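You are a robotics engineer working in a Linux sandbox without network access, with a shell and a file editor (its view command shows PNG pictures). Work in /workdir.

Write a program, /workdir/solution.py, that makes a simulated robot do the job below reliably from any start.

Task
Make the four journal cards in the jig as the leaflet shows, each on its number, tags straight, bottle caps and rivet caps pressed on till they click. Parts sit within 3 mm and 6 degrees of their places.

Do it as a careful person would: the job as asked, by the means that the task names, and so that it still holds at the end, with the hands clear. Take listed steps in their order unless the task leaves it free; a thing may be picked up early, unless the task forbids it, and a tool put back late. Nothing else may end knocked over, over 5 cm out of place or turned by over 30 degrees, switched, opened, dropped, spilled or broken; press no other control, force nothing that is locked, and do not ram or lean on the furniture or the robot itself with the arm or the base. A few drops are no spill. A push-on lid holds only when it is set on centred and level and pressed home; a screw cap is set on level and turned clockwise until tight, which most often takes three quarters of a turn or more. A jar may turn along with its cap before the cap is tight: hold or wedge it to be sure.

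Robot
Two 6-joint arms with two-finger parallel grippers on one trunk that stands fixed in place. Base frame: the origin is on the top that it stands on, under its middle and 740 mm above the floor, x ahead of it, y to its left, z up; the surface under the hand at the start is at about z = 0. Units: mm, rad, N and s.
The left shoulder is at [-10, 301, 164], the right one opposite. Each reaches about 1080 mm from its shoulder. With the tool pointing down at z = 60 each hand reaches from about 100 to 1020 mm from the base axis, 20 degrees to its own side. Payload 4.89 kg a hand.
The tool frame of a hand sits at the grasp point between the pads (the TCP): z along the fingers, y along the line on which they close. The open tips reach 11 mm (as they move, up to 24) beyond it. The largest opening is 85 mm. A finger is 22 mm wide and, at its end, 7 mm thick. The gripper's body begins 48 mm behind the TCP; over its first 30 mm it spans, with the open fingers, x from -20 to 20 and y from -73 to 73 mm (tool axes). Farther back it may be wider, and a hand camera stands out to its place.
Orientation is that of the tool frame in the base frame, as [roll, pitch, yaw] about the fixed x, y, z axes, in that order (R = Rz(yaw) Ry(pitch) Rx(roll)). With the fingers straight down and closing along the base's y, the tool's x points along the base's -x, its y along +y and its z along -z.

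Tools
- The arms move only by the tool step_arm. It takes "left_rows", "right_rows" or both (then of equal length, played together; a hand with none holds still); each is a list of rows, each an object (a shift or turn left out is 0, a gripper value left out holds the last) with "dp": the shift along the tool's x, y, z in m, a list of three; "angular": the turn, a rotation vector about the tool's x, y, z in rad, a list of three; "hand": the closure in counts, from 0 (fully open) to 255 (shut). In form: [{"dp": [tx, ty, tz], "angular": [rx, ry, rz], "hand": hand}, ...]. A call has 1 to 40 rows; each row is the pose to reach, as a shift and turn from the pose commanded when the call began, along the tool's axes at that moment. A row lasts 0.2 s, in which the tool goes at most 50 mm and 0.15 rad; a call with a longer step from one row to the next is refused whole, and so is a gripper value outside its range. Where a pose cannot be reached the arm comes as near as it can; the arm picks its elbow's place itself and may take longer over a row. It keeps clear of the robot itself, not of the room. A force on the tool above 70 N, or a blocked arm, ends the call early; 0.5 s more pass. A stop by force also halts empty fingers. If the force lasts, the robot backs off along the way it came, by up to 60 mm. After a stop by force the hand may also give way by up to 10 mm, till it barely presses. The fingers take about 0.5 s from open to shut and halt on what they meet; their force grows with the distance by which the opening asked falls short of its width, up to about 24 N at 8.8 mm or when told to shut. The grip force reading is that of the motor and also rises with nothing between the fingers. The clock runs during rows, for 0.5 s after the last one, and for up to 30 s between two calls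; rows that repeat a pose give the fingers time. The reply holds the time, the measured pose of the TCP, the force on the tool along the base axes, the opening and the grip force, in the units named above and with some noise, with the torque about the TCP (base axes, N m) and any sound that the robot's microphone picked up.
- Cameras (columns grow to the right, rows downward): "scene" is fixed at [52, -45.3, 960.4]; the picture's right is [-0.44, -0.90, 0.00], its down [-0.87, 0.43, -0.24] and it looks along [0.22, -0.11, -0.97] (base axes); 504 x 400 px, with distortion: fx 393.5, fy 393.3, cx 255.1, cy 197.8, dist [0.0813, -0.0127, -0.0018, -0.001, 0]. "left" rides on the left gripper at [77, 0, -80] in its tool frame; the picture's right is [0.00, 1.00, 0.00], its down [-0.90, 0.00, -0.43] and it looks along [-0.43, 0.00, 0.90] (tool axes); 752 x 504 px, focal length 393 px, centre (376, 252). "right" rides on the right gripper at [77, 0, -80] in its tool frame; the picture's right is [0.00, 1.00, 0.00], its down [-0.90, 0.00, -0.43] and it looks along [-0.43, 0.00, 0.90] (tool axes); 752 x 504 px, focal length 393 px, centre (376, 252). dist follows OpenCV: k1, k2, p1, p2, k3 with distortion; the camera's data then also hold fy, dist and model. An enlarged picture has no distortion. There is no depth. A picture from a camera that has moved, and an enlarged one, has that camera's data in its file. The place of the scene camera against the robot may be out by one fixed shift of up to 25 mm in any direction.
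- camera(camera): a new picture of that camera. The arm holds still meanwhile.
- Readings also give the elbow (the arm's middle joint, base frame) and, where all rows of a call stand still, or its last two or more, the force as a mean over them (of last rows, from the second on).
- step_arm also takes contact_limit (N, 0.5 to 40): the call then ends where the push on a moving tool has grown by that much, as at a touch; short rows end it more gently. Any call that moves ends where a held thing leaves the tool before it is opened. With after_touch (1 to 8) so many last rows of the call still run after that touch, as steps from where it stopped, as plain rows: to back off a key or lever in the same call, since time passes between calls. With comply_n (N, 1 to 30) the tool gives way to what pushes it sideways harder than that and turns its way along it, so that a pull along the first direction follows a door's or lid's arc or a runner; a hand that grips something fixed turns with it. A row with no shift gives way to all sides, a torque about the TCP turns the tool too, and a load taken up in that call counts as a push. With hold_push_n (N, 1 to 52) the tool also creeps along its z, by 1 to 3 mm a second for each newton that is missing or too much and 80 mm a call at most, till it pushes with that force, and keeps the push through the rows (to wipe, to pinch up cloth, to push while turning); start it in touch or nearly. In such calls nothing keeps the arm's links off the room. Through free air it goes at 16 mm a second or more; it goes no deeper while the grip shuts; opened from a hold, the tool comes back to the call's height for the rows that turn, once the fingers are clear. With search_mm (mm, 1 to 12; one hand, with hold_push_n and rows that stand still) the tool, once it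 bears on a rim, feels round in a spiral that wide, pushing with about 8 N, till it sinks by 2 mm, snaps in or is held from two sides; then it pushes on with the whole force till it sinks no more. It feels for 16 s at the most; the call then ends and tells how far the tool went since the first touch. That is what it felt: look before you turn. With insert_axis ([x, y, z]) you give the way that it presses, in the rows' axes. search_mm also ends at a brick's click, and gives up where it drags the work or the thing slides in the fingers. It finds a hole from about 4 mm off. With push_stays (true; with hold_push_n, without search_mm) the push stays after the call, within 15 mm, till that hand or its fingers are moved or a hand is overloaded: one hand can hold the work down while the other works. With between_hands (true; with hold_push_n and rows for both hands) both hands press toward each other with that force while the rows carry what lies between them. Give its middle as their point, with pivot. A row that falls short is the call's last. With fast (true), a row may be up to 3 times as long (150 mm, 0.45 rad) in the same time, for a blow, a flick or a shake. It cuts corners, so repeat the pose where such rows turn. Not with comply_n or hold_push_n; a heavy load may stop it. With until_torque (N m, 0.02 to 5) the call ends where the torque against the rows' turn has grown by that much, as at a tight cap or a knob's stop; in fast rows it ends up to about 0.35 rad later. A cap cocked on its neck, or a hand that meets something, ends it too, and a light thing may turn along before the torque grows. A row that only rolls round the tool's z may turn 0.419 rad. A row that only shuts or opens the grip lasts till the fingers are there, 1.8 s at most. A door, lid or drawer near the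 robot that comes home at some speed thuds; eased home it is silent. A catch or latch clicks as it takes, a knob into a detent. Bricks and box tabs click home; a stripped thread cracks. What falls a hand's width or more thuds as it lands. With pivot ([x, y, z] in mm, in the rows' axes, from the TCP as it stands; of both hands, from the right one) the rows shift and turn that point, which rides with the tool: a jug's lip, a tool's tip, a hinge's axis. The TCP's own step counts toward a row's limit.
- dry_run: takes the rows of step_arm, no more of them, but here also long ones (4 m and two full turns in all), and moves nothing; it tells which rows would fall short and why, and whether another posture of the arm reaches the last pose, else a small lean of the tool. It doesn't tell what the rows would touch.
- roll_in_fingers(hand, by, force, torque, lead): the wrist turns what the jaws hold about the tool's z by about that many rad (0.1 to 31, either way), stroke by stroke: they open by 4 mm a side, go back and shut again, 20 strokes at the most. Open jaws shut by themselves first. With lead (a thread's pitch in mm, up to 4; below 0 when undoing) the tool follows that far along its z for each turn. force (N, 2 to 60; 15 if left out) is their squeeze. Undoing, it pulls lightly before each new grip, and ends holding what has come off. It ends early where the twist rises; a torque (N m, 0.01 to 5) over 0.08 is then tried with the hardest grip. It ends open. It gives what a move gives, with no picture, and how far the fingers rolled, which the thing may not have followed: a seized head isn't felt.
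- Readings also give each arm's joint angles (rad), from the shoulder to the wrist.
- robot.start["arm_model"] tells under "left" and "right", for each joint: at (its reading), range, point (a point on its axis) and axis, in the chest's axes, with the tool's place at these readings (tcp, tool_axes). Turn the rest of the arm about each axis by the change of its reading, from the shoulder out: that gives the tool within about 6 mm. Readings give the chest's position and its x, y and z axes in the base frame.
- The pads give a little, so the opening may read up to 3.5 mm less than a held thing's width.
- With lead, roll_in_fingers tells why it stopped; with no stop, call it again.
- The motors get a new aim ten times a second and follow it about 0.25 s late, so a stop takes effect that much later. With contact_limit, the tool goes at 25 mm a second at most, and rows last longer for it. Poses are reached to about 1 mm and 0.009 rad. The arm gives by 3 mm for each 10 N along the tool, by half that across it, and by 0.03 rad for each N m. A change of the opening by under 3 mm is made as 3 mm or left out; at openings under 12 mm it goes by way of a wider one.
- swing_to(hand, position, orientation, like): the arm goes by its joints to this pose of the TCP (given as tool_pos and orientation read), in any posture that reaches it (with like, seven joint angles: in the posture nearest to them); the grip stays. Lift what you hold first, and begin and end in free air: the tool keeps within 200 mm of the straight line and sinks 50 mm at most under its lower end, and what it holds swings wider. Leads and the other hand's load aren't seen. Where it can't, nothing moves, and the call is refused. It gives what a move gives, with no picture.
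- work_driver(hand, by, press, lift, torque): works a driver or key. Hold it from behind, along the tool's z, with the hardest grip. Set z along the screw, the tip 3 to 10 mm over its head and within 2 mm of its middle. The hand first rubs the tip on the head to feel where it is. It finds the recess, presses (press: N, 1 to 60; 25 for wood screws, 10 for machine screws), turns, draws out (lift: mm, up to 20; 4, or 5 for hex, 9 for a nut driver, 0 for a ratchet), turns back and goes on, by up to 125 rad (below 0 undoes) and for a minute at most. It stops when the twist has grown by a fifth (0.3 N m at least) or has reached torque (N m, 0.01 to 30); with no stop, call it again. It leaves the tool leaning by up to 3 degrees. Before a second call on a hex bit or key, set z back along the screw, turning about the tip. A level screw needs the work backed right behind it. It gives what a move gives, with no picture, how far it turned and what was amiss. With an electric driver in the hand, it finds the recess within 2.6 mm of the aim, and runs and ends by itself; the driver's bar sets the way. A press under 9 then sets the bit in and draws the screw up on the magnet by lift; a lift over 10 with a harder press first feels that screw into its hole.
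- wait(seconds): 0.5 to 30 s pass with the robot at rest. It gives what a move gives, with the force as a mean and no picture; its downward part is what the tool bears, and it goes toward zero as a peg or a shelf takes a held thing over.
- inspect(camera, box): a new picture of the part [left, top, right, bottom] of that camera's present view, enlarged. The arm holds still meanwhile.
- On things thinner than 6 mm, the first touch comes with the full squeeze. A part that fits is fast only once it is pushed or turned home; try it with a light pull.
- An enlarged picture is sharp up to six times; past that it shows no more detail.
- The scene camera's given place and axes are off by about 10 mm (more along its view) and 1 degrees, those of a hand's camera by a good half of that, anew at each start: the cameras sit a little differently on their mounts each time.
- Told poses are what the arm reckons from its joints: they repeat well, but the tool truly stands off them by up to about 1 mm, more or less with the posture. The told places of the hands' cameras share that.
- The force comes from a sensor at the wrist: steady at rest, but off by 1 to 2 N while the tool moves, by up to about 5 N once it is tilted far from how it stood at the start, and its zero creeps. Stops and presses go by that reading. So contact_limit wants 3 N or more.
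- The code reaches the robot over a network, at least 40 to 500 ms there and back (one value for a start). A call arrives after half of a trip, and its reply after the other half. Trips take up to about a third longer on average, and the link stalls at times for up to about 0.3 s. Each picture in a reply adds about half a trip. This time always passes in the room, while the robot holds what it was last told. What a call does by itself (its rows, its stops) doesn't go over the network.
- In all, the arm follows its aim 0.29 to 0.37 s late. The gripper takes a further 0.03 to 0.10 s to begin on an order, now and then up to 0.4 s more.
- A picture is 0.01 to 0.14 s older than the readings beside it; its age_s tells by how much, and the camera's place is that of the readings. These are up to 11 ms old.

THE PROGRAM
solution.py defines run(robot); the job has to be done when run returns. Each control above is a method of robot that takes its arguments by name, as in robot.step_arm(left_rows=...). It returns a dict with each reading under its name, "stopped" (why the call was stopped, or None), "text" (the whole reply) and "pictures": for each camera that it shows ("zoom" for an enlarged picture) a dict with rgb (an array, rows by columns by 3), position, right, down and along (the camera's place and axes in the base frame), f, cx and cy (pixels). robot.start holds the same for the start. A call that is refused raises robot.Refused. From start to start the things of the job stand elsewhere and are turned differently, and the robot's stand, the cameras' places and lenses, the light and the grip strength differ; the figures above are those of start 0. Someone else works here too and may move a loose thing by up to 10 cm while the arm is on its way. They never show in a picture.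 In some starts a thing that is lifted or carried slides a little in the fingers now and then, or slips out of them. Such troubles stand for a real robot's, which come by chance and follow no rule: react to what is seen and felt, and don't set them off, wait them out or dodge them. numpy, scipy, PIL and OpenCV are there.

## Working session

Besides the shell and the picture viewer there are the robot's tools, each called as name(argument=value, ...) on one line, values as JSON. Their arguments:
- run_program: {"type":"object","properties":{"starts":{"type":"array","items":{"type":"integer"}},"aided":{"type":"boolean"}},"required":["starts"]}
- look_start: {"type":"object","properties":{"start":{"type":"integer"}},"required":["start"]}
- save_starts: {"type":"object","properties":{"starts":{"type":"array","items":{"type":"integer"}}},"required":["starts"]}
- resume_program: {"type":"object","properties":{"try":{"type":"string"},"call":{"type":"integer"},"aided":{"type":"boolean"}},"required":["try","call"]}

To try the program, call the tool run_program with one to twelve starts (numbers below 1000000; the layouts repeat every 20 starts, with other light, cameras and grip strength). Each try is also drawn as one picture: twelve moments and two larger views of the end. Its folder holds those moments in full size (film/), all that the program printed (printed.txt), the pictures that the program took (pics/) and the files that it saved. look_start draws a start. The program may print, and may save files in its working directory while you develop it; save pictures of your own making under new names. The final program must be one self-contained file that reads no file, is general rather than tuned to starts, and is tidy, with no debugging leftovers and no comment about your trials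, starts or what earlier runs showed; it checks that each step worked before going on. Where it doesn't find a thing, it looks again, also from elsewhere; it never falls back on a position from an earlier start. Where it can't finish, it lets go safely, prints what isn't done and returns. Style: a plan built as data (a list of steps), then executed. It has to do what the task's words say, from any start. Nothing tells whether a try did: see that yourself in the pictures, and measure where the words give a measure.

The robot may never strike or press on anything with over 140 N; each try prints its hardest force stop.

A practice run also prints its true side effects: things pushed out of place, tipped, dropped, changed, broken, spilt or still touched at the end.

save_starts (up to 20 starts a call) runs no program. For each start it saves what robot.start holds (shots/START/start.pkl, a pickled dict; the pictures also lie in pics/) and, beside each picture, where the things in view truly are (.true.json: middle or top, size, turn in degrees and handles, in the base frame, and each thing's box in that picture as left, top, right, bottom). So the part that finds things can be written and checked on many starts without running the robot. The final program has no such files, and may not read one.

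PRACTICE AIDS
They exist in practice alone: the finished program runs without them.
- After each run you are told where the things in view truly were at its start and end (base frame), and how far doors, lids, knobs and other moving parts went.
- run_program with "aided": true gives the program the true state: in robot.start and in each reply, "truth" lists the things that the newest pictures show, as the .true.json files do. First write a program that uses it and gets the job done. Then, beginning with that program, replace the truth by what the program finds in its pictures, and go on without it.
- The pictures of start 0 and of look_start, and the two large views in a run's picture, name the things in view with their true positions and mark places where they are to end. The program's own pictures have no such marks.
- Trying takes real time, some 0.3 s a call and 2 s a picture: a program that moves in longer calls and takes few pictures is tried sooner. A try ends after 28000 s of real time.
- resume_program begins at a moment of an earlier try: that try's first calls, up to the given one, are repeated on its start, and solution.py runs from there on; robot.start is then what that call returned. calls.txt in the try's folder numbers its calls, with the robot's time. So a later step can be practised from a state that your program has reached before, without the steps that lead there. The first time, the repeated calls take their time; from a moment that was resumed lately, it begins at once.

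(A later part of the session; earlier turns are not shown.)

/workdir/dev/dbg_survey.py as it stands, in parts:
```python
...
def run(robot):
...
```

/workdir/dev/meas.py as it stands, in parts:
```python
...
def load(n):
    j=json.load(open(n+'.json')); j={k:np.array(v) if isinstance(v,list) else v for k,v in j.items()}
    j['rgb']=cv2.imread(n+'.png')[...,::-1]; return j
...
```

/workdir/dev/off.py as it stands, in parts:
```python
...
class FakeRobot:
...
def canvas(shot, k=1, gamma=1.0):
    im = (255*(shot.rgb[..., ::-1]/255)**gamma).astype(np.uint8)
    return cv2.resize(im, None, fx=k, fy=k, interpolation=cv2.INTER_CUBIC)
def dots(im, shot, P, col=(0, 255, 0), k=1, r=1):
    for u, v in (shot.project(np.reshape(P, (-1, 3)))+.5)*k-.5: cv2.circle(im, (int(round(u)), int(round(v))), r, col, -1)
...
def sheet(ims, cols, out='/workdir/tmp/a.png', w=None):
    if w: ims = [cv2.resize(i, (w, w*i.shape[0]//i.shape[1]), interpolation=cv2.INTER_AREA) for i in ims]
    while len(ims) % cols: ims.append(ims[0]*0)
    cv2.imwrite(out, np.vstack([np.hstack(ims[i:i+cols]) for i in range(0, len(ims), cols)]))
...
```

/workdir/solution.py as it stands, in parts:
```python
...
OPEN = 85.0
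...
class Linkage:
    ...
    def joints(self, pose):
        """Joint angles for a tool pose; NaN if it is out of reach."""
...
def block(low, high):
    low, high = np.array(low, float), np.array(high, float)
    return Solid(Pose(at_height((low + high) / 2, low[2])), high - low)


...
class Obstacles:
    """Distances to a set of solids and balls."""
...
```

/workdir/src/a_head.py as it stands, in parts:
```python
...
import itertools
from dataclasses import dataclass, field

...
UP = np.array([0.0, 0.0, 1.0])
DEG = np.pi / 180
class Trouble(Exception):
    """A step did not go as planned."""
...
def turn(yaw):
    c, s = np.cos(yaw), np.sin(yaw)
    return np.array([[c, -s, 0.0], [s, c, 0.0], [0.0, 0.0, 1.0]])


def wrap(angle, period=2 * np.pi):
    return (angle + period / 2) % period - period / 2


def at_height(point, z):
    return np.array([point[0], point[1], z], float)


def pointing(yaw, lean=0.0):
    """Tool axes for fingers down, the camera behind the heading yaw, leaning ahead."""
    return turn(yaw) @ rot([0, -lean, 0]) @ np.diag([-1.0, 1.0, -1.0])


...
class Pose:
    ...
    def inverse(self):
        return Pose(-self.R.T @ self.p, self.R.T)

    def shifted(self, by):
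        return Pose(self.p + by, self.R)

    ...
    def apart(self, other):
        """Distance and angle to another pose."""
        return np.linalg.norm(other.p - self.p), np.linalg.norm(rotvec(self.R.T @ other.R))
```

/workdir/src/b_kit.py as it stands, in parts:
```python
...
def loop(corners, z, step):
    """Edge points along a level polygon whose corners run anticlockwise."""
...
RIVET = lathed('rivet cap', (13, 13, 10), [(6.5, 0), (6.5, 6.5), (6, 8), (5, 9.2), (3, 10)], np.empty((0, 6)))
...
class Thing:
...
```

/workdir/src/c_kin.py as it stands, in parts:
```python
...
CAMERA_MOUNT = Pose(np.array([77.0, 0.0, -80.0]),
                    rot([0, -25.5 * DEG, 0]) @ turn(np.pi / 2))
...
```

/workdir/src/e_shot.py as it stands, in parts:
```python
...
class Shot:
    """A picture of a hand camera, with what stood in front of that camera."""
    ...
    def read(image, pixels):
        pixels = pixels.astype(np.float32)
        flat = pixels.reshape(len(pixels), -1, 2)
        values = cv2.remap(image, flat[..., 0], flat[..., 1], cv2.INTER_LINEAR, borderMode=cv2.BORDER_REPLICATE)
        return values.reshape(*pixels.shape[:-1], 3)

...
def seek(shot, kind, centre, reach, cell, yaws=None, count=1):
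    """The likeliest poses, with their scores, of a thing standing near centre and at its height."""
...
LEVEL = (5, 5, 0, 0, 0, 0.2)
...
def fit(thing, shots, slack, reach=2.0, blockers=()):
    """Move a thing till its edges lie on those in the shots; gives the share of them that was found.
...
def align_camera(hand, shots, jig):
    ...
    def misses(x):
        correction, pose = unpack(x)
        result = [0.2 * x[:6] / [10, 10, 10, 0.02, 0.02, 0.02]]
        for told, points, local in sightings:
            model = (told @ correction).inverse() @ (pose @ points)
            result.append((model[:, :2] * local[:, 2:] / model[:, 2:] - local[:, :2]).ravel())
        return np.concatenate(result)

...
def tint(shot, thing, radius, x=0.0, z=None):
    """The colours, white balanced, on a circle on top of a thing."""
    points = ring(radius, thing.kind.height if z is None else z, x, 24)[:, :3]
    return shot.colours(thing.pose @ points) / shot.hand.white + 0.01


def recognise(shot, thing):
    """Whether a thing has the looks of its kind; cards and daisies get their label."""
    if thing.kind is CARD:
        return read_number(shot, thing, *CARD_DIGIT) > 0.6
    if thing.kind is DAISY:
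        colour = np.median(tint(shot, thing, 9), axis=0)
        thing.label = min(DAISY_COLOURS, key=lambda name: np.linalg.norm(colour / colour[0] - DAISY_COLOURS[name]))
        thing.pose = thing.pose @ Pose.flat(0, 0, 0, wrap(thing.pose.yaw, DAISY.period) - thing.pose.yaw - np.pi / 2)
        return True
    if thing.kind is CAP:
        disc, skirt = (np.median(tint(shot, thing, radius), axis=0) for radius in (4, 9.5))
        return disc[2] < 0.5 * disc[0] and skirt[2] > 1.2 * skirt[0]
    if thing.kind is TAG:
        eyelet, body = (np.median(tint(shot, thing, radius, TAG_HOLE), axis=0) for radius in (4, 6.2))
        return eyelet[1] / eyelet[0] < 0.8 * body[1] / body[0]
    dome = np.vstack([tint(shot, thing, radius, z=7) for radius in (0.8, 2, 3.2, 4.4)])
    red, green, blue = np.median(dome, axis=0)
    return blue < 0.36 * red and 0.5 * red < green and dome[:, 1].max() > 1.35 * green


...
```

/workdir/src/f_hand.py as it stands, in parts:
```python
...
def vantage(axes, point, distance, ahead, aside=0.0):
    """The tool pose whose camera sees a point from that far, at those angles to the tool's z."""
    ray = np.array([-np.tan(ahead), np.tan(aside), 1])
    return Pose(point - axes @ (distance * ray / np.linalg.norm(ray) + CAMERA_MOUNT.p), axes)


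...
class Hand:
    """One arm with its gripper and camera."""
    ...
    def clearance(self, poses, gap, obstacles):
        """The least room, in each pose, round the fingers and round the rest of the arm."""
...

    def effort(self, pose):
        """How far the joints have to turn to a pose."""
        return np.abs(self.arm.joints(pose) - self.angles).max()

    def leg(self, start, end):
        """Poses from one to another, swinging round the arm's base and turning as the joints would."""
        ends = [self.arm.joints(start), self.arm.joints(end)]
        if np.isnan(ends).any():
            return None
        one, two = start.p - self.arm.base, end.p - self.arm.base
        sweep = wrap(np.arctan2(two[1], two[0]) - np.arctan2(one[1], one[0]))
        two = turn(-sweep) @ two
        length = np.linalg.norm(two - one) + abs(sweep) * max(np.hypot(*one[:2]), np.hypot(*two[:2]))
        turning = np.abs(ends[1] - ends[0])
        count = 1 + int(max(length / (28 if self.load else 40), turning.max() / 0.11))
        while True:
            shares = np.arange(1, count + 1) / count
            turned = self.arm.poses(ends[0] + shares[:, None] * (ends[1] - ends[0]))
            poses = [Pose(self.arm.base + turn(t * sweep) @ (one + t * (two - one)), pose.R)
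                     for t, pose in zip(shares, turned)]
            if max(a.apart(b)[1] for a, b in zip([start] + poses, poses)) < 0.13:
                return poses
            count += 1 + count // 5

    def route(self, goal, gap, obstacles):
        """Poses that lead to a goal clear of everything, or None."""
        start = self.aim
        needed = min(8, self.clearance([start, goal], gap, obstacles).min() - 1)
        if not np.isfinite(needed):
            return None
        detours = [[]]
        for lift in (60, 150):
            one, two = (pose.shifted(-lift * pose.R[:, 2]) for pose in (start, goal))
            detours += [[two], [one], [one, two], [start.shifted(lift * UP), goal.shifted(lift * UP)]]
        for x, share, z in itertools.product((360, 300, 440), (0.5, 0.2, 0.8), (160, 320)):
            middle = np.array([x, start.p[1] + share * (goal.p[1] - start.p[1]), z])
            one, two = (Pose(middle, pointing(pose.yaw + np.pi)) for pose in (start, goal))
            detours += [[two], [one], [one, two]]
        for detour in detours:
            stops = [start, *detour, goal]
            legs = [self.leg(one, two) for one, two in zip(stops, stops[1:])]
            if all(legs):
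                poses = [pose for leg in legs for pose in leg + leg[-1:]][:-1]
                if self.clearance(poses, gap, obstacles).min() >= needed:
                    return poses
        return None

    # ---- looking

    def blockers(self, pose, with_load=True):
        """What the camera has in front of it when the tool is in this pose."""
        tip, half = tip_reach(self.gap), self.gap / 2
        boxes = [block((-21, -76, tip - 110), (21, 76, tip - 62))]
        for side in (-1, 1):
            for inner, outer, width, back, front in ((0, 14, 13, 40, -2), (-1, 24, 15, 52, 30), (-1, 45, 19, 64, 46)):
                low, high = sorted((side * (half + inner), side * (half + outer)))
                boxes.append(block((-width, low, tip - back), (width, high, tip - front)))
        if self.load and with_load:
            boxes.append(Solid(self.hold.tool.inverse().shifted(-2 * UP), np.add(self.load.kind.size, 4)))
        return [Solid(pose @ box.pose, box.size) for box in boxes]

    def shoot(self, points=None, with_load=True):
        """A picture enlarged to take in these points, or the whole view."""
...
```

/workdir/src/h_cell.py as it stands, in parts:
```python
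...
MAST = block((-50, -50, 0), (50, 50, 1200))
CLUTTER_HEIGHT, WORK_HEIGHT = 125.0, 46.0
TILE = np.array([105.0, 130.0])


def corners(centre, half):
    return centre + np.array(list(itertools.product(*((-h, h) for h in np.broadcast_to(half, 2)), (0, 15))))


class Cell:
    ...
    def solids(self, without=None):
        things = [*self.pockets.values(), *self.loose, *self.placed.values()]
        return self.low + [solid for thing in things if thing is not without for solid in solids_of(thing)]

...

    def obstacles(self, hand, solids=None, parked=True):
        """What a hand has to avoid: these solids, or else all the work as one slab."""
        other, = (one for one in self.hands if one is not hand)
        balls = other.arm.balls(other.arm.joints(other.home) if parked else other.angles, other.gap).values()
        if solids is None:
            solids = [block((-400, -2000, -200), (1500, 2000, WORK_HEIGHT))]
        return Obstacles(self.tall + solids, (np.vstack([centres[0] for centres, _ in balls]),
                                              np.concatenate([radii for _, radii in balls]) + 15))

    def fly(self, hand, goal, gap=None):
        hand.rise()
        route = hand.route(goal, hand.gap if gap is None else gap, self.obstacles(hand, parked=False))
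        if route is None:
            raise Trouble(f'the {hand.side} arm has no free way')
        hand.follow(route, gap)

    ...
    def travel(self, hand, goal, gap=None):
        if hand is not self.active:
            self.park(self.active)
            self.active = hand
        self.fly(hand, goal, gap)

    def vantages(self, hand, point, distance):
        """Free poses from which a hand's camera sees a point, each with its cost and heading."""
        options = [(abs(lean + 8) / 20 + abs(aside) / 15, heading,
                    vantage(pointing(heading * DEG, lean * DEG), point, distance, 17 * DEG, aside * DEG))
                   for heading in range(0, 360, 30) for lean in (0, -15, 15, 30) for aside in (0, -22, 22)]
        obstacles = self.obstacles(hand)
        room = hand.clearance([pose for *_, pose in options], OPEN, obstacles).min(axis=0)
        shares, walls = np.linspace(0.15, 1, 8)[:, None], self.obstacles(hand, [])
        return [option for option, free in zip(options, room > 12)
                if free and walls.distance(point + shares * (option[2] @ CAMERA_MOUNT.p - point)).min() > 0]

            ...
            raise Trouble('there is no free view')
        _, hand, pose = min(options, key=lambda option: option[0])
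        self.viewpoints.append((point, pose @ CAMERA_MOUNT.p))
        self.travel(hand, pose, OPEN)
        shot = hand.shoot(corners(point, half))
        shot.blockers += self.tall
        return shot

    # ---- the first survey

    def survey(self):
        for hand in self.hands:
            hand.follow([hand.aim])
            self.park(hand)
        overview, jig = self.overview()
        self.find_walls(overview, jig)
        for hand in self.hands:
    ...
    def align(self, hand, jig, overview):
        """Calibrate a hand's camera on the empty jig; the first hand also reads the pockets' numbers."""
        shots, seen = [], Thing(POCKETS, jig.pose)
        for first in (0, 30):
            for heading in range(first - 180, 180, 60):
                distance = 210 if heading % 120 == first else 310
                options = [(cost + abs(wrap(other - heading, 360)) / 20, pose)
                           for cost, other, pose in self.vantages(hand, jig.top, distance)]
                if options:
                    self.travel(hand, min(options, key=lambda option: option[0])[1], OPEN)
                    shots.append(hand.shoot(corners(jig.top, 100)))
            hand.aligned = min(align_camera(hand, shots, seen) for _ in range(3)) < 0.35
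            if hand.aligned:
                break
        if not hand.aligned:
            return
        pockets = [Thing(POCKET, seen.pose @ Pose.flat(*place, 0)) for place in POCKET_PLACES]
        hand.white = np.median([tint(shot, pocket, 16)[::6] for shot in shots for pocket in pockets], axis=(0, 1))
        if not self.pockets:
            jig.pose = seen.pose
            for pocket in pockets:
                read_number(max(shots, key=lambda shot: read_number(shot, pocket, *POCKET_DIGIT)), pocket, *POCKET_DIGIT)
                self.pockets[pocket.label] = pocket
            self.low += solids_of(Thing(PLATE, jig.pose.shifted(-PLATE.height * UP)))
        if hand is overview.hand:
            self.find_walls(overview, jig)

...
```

View /workdir/tmp/a.png

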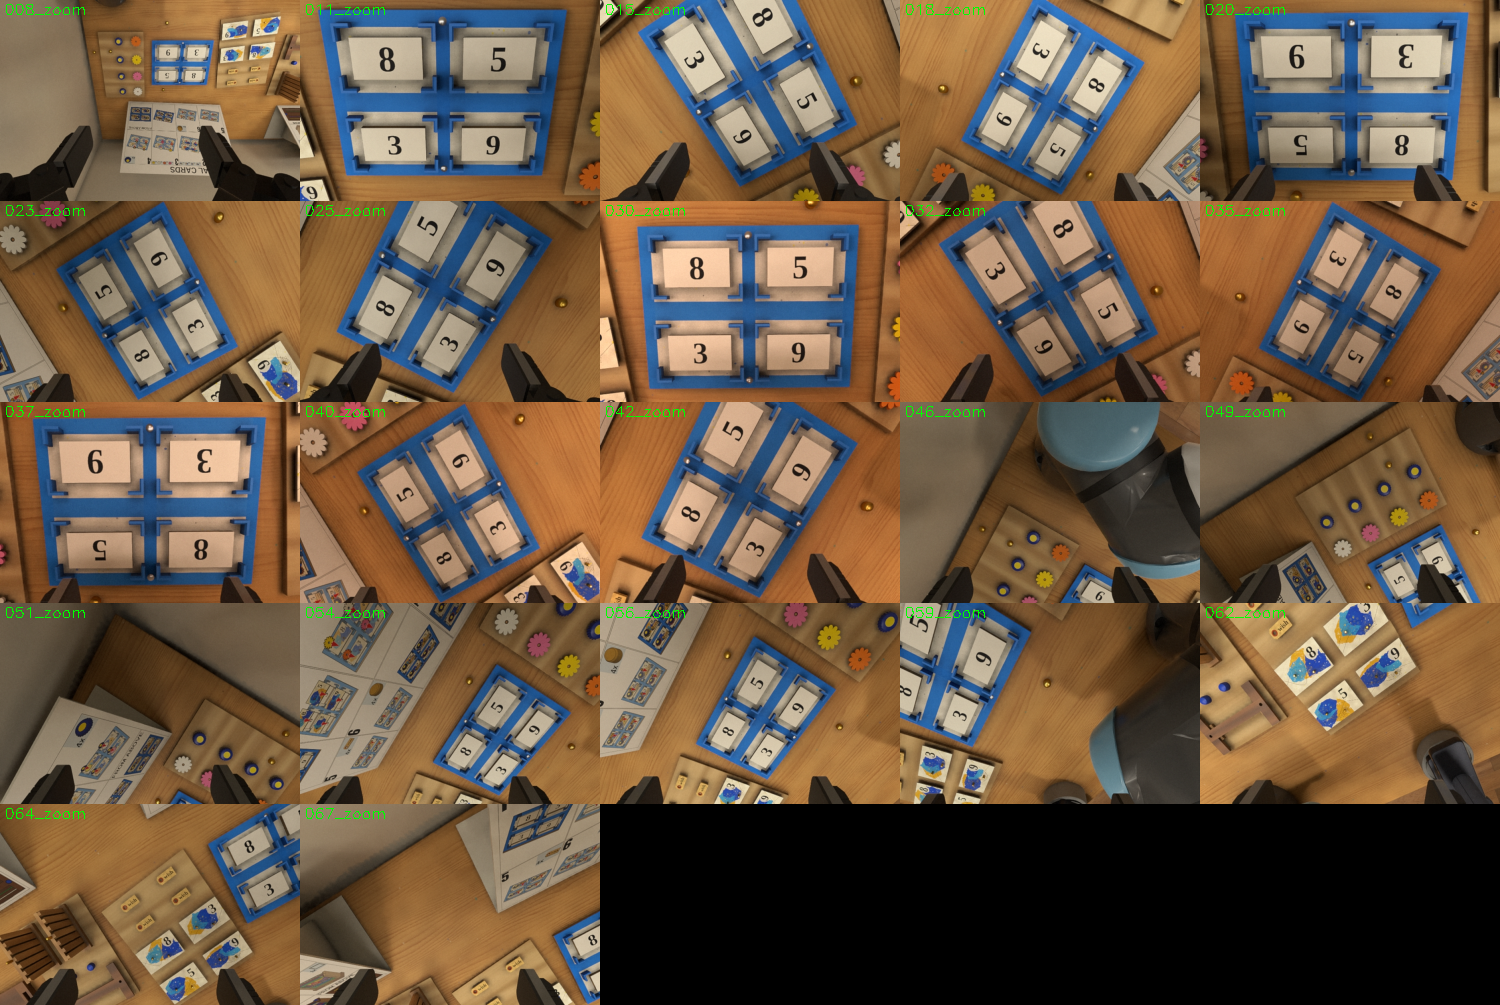

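```bash
cd /workdir; cat >> dev/off.py <<'E'
def loadstate(run):
    st = pickle.load(open(f'/workdir/runs/{run}/state.pkl', 'rb'))
    hands = {s: Hand(FakeRobot(int(run.split('start')[1])), s) for s in ('left', 'right')}
    for s, h in hands.items(): h.correction = Pose(*st['cal'][s][:2]); h.white = st['cal'][s][2]; h.gap = 85
    shots = []
    for d in st['shots']:
        p, R = d['told']; h = hands[d['side']]; h.gap = d.get('gap', 85)
        s = Shot(dict(rgb=d['rgb'], position=p, right=R[:, 0], down=R[:, 1], along=R[:, 2], f=d['f'], cx=d['middle'][0]+.5, cy=d['middle'][1]+.5), h, [])
        s.blockers = h.blockers(s.told @ CAMERA_MOUNT.inverse()); shots.append(s)
    return st, hands, shots
def drawsolid(im, s, so, col=(255, 0, 255), k=1):
    p, R, size, _ = so; P = Pose(p, R); h = np.array(size, float)/2
    if max(size) > 1000: return
    c = loop([(h[0], h[1]), (-h[0], h[1]), (-h[0], -h[1]), (h[0], -h[1])], size[2], 4)[:, :3]
    dots(im, s, P @ c, col, k, 0)
E
cat > dev/t1.py <<'E'
exec(open('/workdir/dev/off.py').read())
st, hands, shots = loadstate('014_start0')
print(hands['right'].white, hands['left'].white)
for s, tile in zip(shots[13:], st['tiles']):
    for pose, score in seek(s, RIVET, at_height(tile, 4), TILE+5, 1.0, count=4):
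        t = Thing(RIVET, pose); sh = fit(t, [s], LEVEL, 2.5)
        dome = np.vstack([tint(s, t, radius, z=7) for radius in (0.8, 2, 3.2, 4.4)]); m = np.median(dome, axis=0)
        if score > 0.3: print(tile, t.pose.p, round(float(score), 2), round(float(sh), 2), m, m/m[0], round(dome[:, 1].max()/m[1], 2), recognise(s, t))
s = shots[0]; im = canvas(s, 2)
for so in st['solids']: drawsolid(im, s, so, k=2)
sheet([im], 1)
print([(so[0], so[2]) for so in st['solids'][:6]+st['solids'][-2:]])
E
python dev/t1.py
```

```text
[193.03 177.84 154.52] [202.04 162.43 131.2 ]
[ 169.86 -414.8     0.  ] [ 252.06 -405.35    4.  ] 0.93 0.56 [0.91 0.85 0.26] [1.   0.94 0.29] 1.02 False
[ 169.86 -414.8     0.  ] [ 104.05 -468.34    4.  ] 0.68 0.63 [0.06 0.05 0.04] [1.   0.82 0.75] 2.33 False
[ 169.86 -414.8     0.  ] [  77.12 -487.77    4.  ] 0.32 0.51 [0.3  0.22 0.13] [1.   0.72 0.42] 1.27 False
[ 169.86 -414.8     0.  ] [ 221.9  -475.49    4.  ] 0.32 0.35 [0.51 0.41 0.28] [1.   0.8  0.54] 1.08 False
[ 379.86 -414.8     0.  ] [ 455.83 -404.39    4.  ] 0.92 0.52 [0.82 0.76 0.19] [1.   0.93 0.23] 1.03 False
[ 379.86 -414.8     0.  ] [ 383.71 -402.49    4.  ] 0.92 0.43 [0.87 0.82 0.28] [1.   0.94 0.32] 1.03 False
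[ 379.86 -414.8     0.  ] [ 315.25 -400.99    4.  ] 0.91 0.48 [0.86 0.81 0.26] [1.   0.94 0.3 ] 1.02 False
[ 379.86 -414.8     0.  ] [ 283.83 -439.17    4.  ] 0.77 0.86 [0.62 0.47 0.12] [1.   0.76 0.2 ] 2.28 True
[ 589.86 -414.8     0.  ] [ 682.81 -296.3     4.  ] 0.51 0.33 [0.68 0.6  0.07] [1.   0.87 0.1 ] 1.03 False
[ 589.86 -414.8     0.  ] [ 681.83 -302.38    4.  ] 0.5 0.38 [0.68 0.6  0.07] [1.   0.87 0.1 ] 1.03 False
[ 589.86 -414.8     0.  ] [ 615.88 -317.24    4.  ] 0.4 0.56 [0.68 0.64 0.58] [1.   0.95 0.85] 1.05 False
[ 589.86 -414.8     0.  ] [ 675.77 -317.6     4.  ] 0.38 0.42 [0.13 0.15 0.32] [1.   1.12 2.38] 1.12 False
[ 469.1 -152.3    0. ] [ 449.82 -227.52    4.  ] 0.7 0.95 [0.79 0.65 0.27] [1.   0.82 0.34] 1.76 True
[ 469.1 -152.3    0. ] [372.   -99.22   4.  ] 0.69 0.58 [1.01 1.03 1.04] [1.   1.03 1.03] 1.05 False
[ 469.1 -152.3    0. ] [ 369.63 -211.45    4.  ] 0.6 0.61 [0.93 0.93 0.93] [1. 1. 1.] 1.05 False
[ 469.1 -152.3    0. ] [ 383.41 -100.03    4.  ] 0.56 0.49 [0.88 0.9  0.91] [1.   1.02 1.03] 1.22 False
[ 379.86 -152.3     0.  ] [ 286.93 -211.68    4.  ] 0.76 0.62 [1.01 1.01 1.02] [1.   1.01 1.01] 1.09 False
[ 379.86 -152.3     0.  ] [ 373.93 -100.44    4.  ] 0.68 0.72 [1.1  1.11 1.11] [1.   1.02 1.01] 1.06 False
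[ 379.86 -152.3     0.  ] [ 448.95 -228.8     4.  ] 0.61 0.95 [0.83 0.67 0.27] [1.   0.81 0.33] 1.82 True
[ 379.86 -152.3     0.  ] [ 385.21 -101.26    4.  ] 0.59 0.5 [0.95 0.97 0.98] [1.   1.02 1.04] 1.22 False
[ 169.86 -152.3     0.  ] [ 185.77 -224.04    4.  ] 0.8 0.72 [1.05 0.9  0.41] [1.   0.86 0.39] 1.34 False
[ 169.86 -152.3     0.  ] [266.28 -49.81   4.  ] 0.53 0.44 [0.2  0.45 0.87] [1.   2.22 4.3 ] 1.45 False
[ 169.86 -152.3     0.  ] [282.17 -99.38   4.  ] 0.47 0.38 [1.09 1.12 1.12] [1.   1.02 1.03] 1.04 False
[ 169.86 -152.3     0.  ] [ 261.71 -165.63    4.  ] 0.43 0.4 [0.13 0.31 0.61] [1.   2.48 4.88] 2.02 False
[169.86 110.2    0.  ] [224.39  -1.77   4.  ] 0.48 0.32 [0.9  0.92 0.93] [1.   1.02 1.03] 1.28 False
[169.86 110.2    0.  ] [205.77 113.18   4.  ] 0.43 0.41 [1.2  1.21 1.14] [1.   1.01 0.95] 1.04 False
[169.86 110.2    0.  ] [180.91  59.71   4.  ] 0.4 0.41 [1.1  1.08 1.01] [1.   0.99 0.92] 1.06 False
[169.86 110.2    0.  ] [234.37 -12.92   4.  ] 0.4 0.34 [1.16 1.16 1.09] [1.   1.   0.94] 1.06 False
[379.86 110.2    0.  ] [289.75 122.31   4.  ] 0.61 0.55 [0.71 0.71 0.71] [1.   1.   0.99] 1.36 False
[379.86 110.2    0.  ] [362.23  65.09   4.  ] 0.61 0.57 [0.58 0.35 0.23] [1.  0.6 0.4] 2.27 False
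[379.86 110.2    0.  ] [408.7   69.96   4.  ] 0.6 0.51 [0.58 0.37 0.26] [1.   0.63 0.45] 2.38 False
[379.86 110.2    0.  ] [347.83 156.76   4.  ] 0.57 0.56 [0.58 0.36 0.25] [1.   0.62 0.43] 2.28 False
[589.86 110.2    0.  ] [581.04 -10.51   4.  ] 0.58 0.58 [0.36 0.34 0.32] [1.   0.95 0.87] 2.44 False
[589.86 110.2    0.  ] [529.9   31.01   4.  ] 0.36 0.47 [0.88 0.86 0.82] [1.   0.97 0.93] 1.03 False
[589.86 110.2    0.  ] [552.71 -11.39   4.  ] 0.35 0.3 [0.69 0.68 0.65] [1.   0.99 0.95] 1.21 False
[589.86 110.2    0.  ] [547.08  -3.73   4.  ] 0.33 0.43 [0.51 0.58 0.66] [1.   1.15 1.31] 1.37 False
[(array([0., 0., 0.]), array([ 100.,  100., 1200.])), (array([ 397.65, -734.79,    0.  ]), (400, 3000, 1500)), (array([ 608.24, -178.67,  119.1 ]), (297.0, 430.0, 10)), (array([1090.43,    0.  ,    0.  ]), array([ 819.14, 4000.  , 1500.  ])), (array([ 415.43, 1120.1 ,    0.  ]), array([ 530.86, 1759.8 ,  125.  ])), (array([ 579.98, 1085.1 ,    0.  ]), array([ 201.76, 1829.8 ,  280.  ])), (array([300.66,  96.42,  -0.  ]), (208, 270, 9)), (array([ 350.26, -401.09,   -0.  ]), (160, 272, 9))]
```

View /workdir/tmp/a.png

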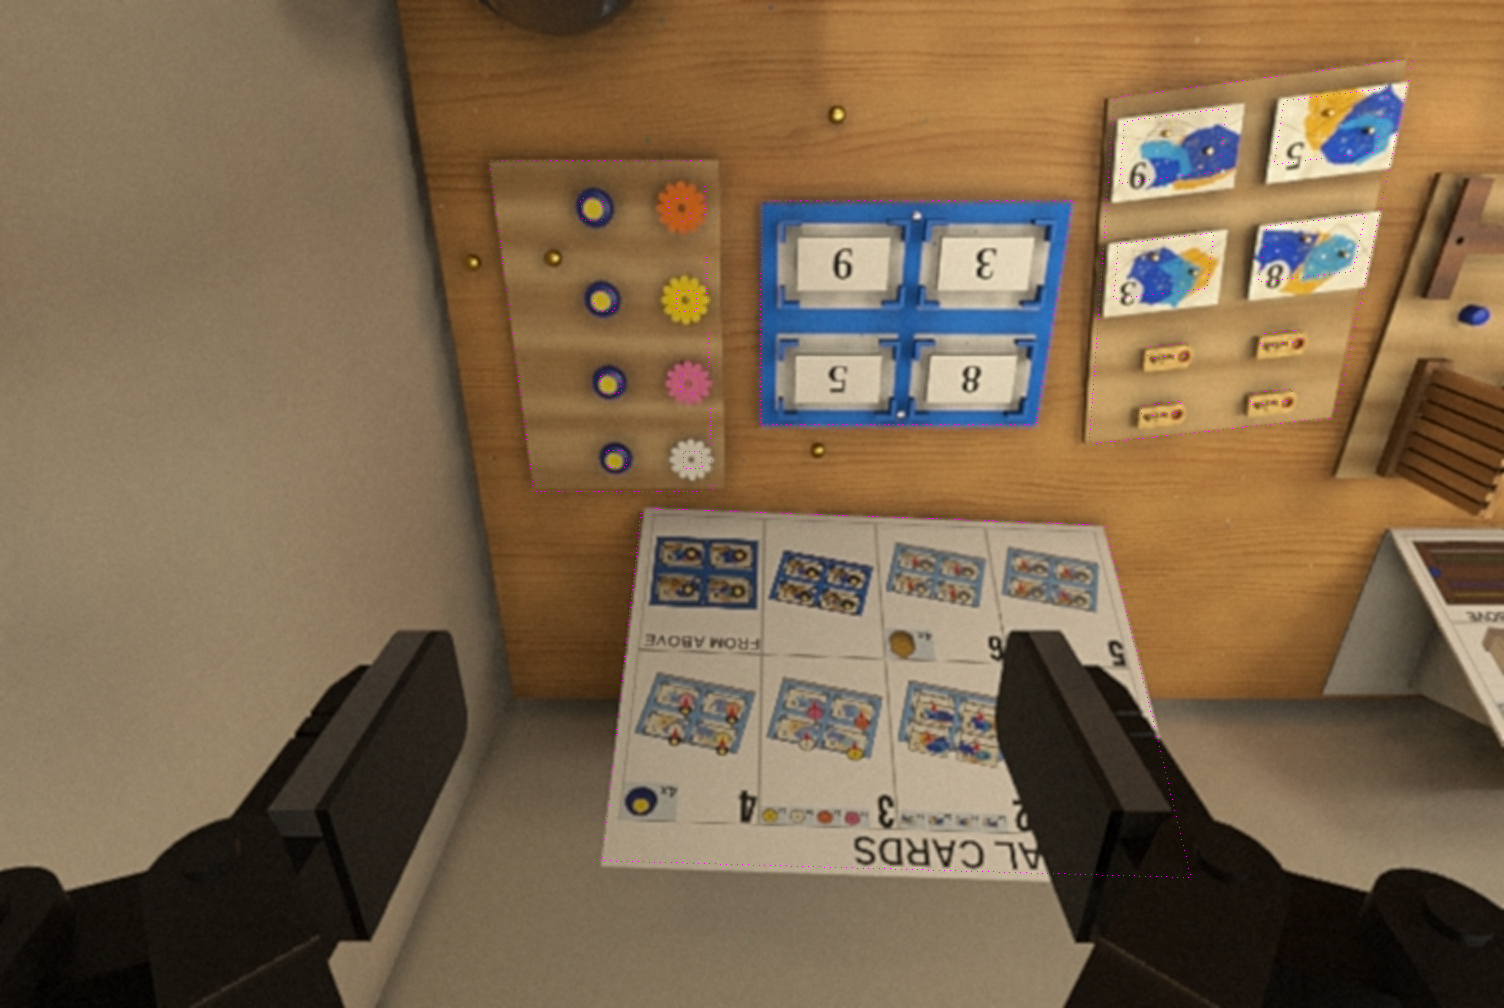

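```bash
cd /workdir; python - <<'E'
s=open('src/b_kit.py').read()
s=s.replace("(160, 272, 9)","(164, 272, 9)")
open('src/b_kit.py','w').write(s)

s=open('src/f_hand.py').read()
a=s.index("    def effort(self"); b=s.index("    # ---- looking")
s=s[:a]+'''    def effort(self, pose):
        """How far the joints have to turn to a pose."""
        return np.abs(self.arm.joints(pose) - self.angles).max()

    def bulk(self, pose, margin=0.0):
        """Centres and radii of balls over the whole arm with the tool in a pose."""
        balls = self.arm.balls(self.arm.joints(pose), self.gap).values()
        return np.vstack([centres[0] for centres, _ in balls]), np.concatenate([radii for _, radii in balls]) + margin

    def leg(self, start, end, level):
        """Poses from one to another as the joints would go or, if level, swinging evenly round the base."""
        ends = np.array([self.arm.joints(start), self.arm.joints(end)])
        if np.isnan(ends).any():
            return None
        one, two = start.p - self.arm.base, end.p - self.arm.base
        sweep = wrap(np.arctan2(two[1], two[0]) - np.arctan2(one[1], one[0]))
        two = turn(-sweep) @ two
        count = 1 + int(np.abs(ends[1] - ends[0]).max() / 0.12)
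        while True:
            shares = np.arange(1, count + 1) / count
            poses = self.arm.poses(ends[0] + shares[:, None] * (ends[1] - ends[0]))
            if level:
                poses = [Pose(self.arm.base + turn(t * sweep) @ (one + t * (two - one)), pose.R)
                         for t, pose in zip(shares, poses)]
            steps = np.max([a.apart(b) for a, b in zip([start] + poses, poses)], axis=0)
            excess = np.max(steps / [28 if self.load else 42, 0.13])
            if excess <= 1:
                return poses
            count = 1 + int(count * excess)

    def route(self, goal, gap, obstacles):
        """Poses that lead to a goal clear of everything, or None."""
        start = self.aim
        needed = min(8, self.clearance([start, goal], gap, obstacles).min() - 1)
        if not np.isfinite(needed):
            return None
        detours = [[]]
        for lift in (60, 150):
            one, two = (pose.shifted(-lift * pose.R[:, 2]) for pose in (start, goal))
            detours += [[two], [one], [one, two], [start.shifted(lift * UP), goal.shifted(lift * UP)]]
        for x, share, z in itertools.product((360, 300, 440), (0.5, 0.2, 0.8), (160, 320)):
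            middle = np.array([x, 0.8 * (start.p[1] + share * (goal.p[1] - start.p[1])), z])
            one, two = (Pose(middle, pointing(pose.yaw + np.pi)) for pose in (start, goal))
            detours += [[two], [one], [one, two]]
        for detour, level in itertools.product(detours + [[self.home]], (True, False)):
            stops = [start, *detour, goal]
            legs = [self.leg(one, two, level) for one, two in zip(stops, stops[1:])]
            if all(legs):
                poses = [pose for leg in legs for pose in leg + leg[-1:]][:-1]
                if self.clearance(poses, gap, obstacles).min() >= needed:
                    return poses
        return None

'''+s[b:]
s=s.replace('''    def blockers(self, pose''','''    def hidden(self, pose, points, solids):
        """The share of the points that the arm or these solids hide from the camera."""
        shares = np.linspace(0.03, 0.6, 12)[:, None, None]
        rays = (points + shares * (pose @ CAMERA_MOUNT.p - points)).reshape(-1, 3)
        return (Obstacles(solids, self.bulk(pose)).distance(rays).reshape(len(shares), -1) < 0).any(axis=0).mean()

    def blockers(self, pose''')
open('src/f_hand.py','w').write(s)

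s=open('src/h_cell.py').read()
a=s.index("    def obstacles(self"); b=s.index("    def fly(self")
s=s[:a]+'''    def obstacles(self, hand, solids=(WORK,), parked=True):
        """What a hand has to avoid: the tall things, the other arm and these solids."""
        other, = (one for one in self.hands if one is not hand)
        return Obstacles([*self.tall, *solids], other.bulk(other.home if parked else other.pose, 15))

'''+s[b:]
s=s.replace("CLUTTER_HEIGHT, WORK_HEIGHT = 125.0, 46.0","WORK = block((-400, -2000, -200), (1500, 2000, 46))\nCLUTTER_HEIGHT = 125.0")
a=s.index("    def vantages(self"); b=s.index("    # ---- the first survey")
s=s[:a]+'''    def vantages(self, hand, point, distance, wanted_aside=0):
        """Free poses from which a hand's camera faces a point, each with its cost and heading."""
        options = [(abs(lean + 8) / 20 + abs(aside - wanted_aside) / 15, heading,
                    vantage(pointing(heading * DEG, lean * DEG), point, distance, 17 * DEG, aside * DEG))
                   for heading in range(0, 360, 30) for lean in (0, -15, 15, 30) for aside in (0, -20, 20)]
        room = hand.clearance([pose for *_, pose in options], OPEN, self.obstacles(hand)).min(axis=0)
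        return [option for option, free in zip(options, room > 12) if free]

    def look(self, point, half, distance):
        """A shot of the surroundings of a point, from a place that has not been used for it yet."""
        used = [eye for target, eye in self.viewpoints if np.linalg.norm(target - point) < 30]
        samples = np.vstack([corners(point, half * share)[::2] for share in (0.2, 0.6)])
        options = []
        for hand in self.hands:
            for cost, heading, pose in self.vantages(hand, point, distance) if hand.aligned else ():
                repeats = sum(np.linalg.norm(pose @ CAMERA_MOUNT.p - eye) < distance / 4 for eye in used)
                cost += 6 * hand.hidden(pose, samples, self.tall) + 2 * repeats + 0.5 * (heading % 180 != 0)
                options.append((cost + 0.2 * hand.effort(pose) + (hand is not self.active), hand, pose))
        if not options:
            raise Trouble('there is no free view')
        _, hand, pose = min(options, key=lambda option: option[0])
        self.viewpoints.append((point, pose @ CAMERA_MOUNT.p))
        self.travel(hand, pose, OPEN)
        shot = hand.shoot(corners(point, half))
        shot.blockers += self.tall
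        return shot

'''+s[b:]
a=s.index("        for first in (0, 30):"); b=s.index("            hand.aligned = min(")
s=s[:a]+'''        for first in (0, 30):
            for heading, distance, aside in CALIBRATION_VIEWS:
                options = [(cost + abs(wrap(other - heading - first, 360)) / 20, pose)
                           for cost, other, pose in self.vantages(hand, jig.top, distance, aside)]
                with suppress(Trouble, ValueError):
                    self.travel(hand, min(options, key=lambda option: option[0])[1], OPEN)
                    shots.append(hand.shoot(corners(jig.top, (70, 95))))
'''+s[b:]
s=s.replace("TILE = np.array([105.0, 130.0])","""TILE = np.array([105.0, 130.0])
CALIBRATION_VIEWS = [(120, 300, 20), (60, 220, -20), (0, 300, 20), (0, 300, -20),      # heading, distance, aside
                     (-60, 220, 20), (-120, 300, -20), (-180, 220, 0)]""")
open('src/h_cell.py','w').write(s)
s=open('src/a_head.py').read()
s=s.replace("from dataclasses","from contextlib import suppress\nfrom dataclasses")
open('src/a_head.py','w').write(s)
s=open('src/e_shot.py').read()
s=s.replace("[10, 10, 10, 0.02, 0.02, 0.02]","[10, 10, 10, 0.01, 0.01, 0.01]")
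s=s.replace("    return blue < 0.36 * red and 0.5 * red < green and dome[:, 1].max() > 1.35 * green","    return blue < 0.48 * red and 0.66 * red < green and dome[:, 1].max() > 1.5 * np.percentile(dome[:, 1], 20)")
open('src/e_shot.py','w').write(s)
E
cat src/*.py dev/dbg_survey.py > solution.py; python -c "import solution"
```

```text
(no output)
```

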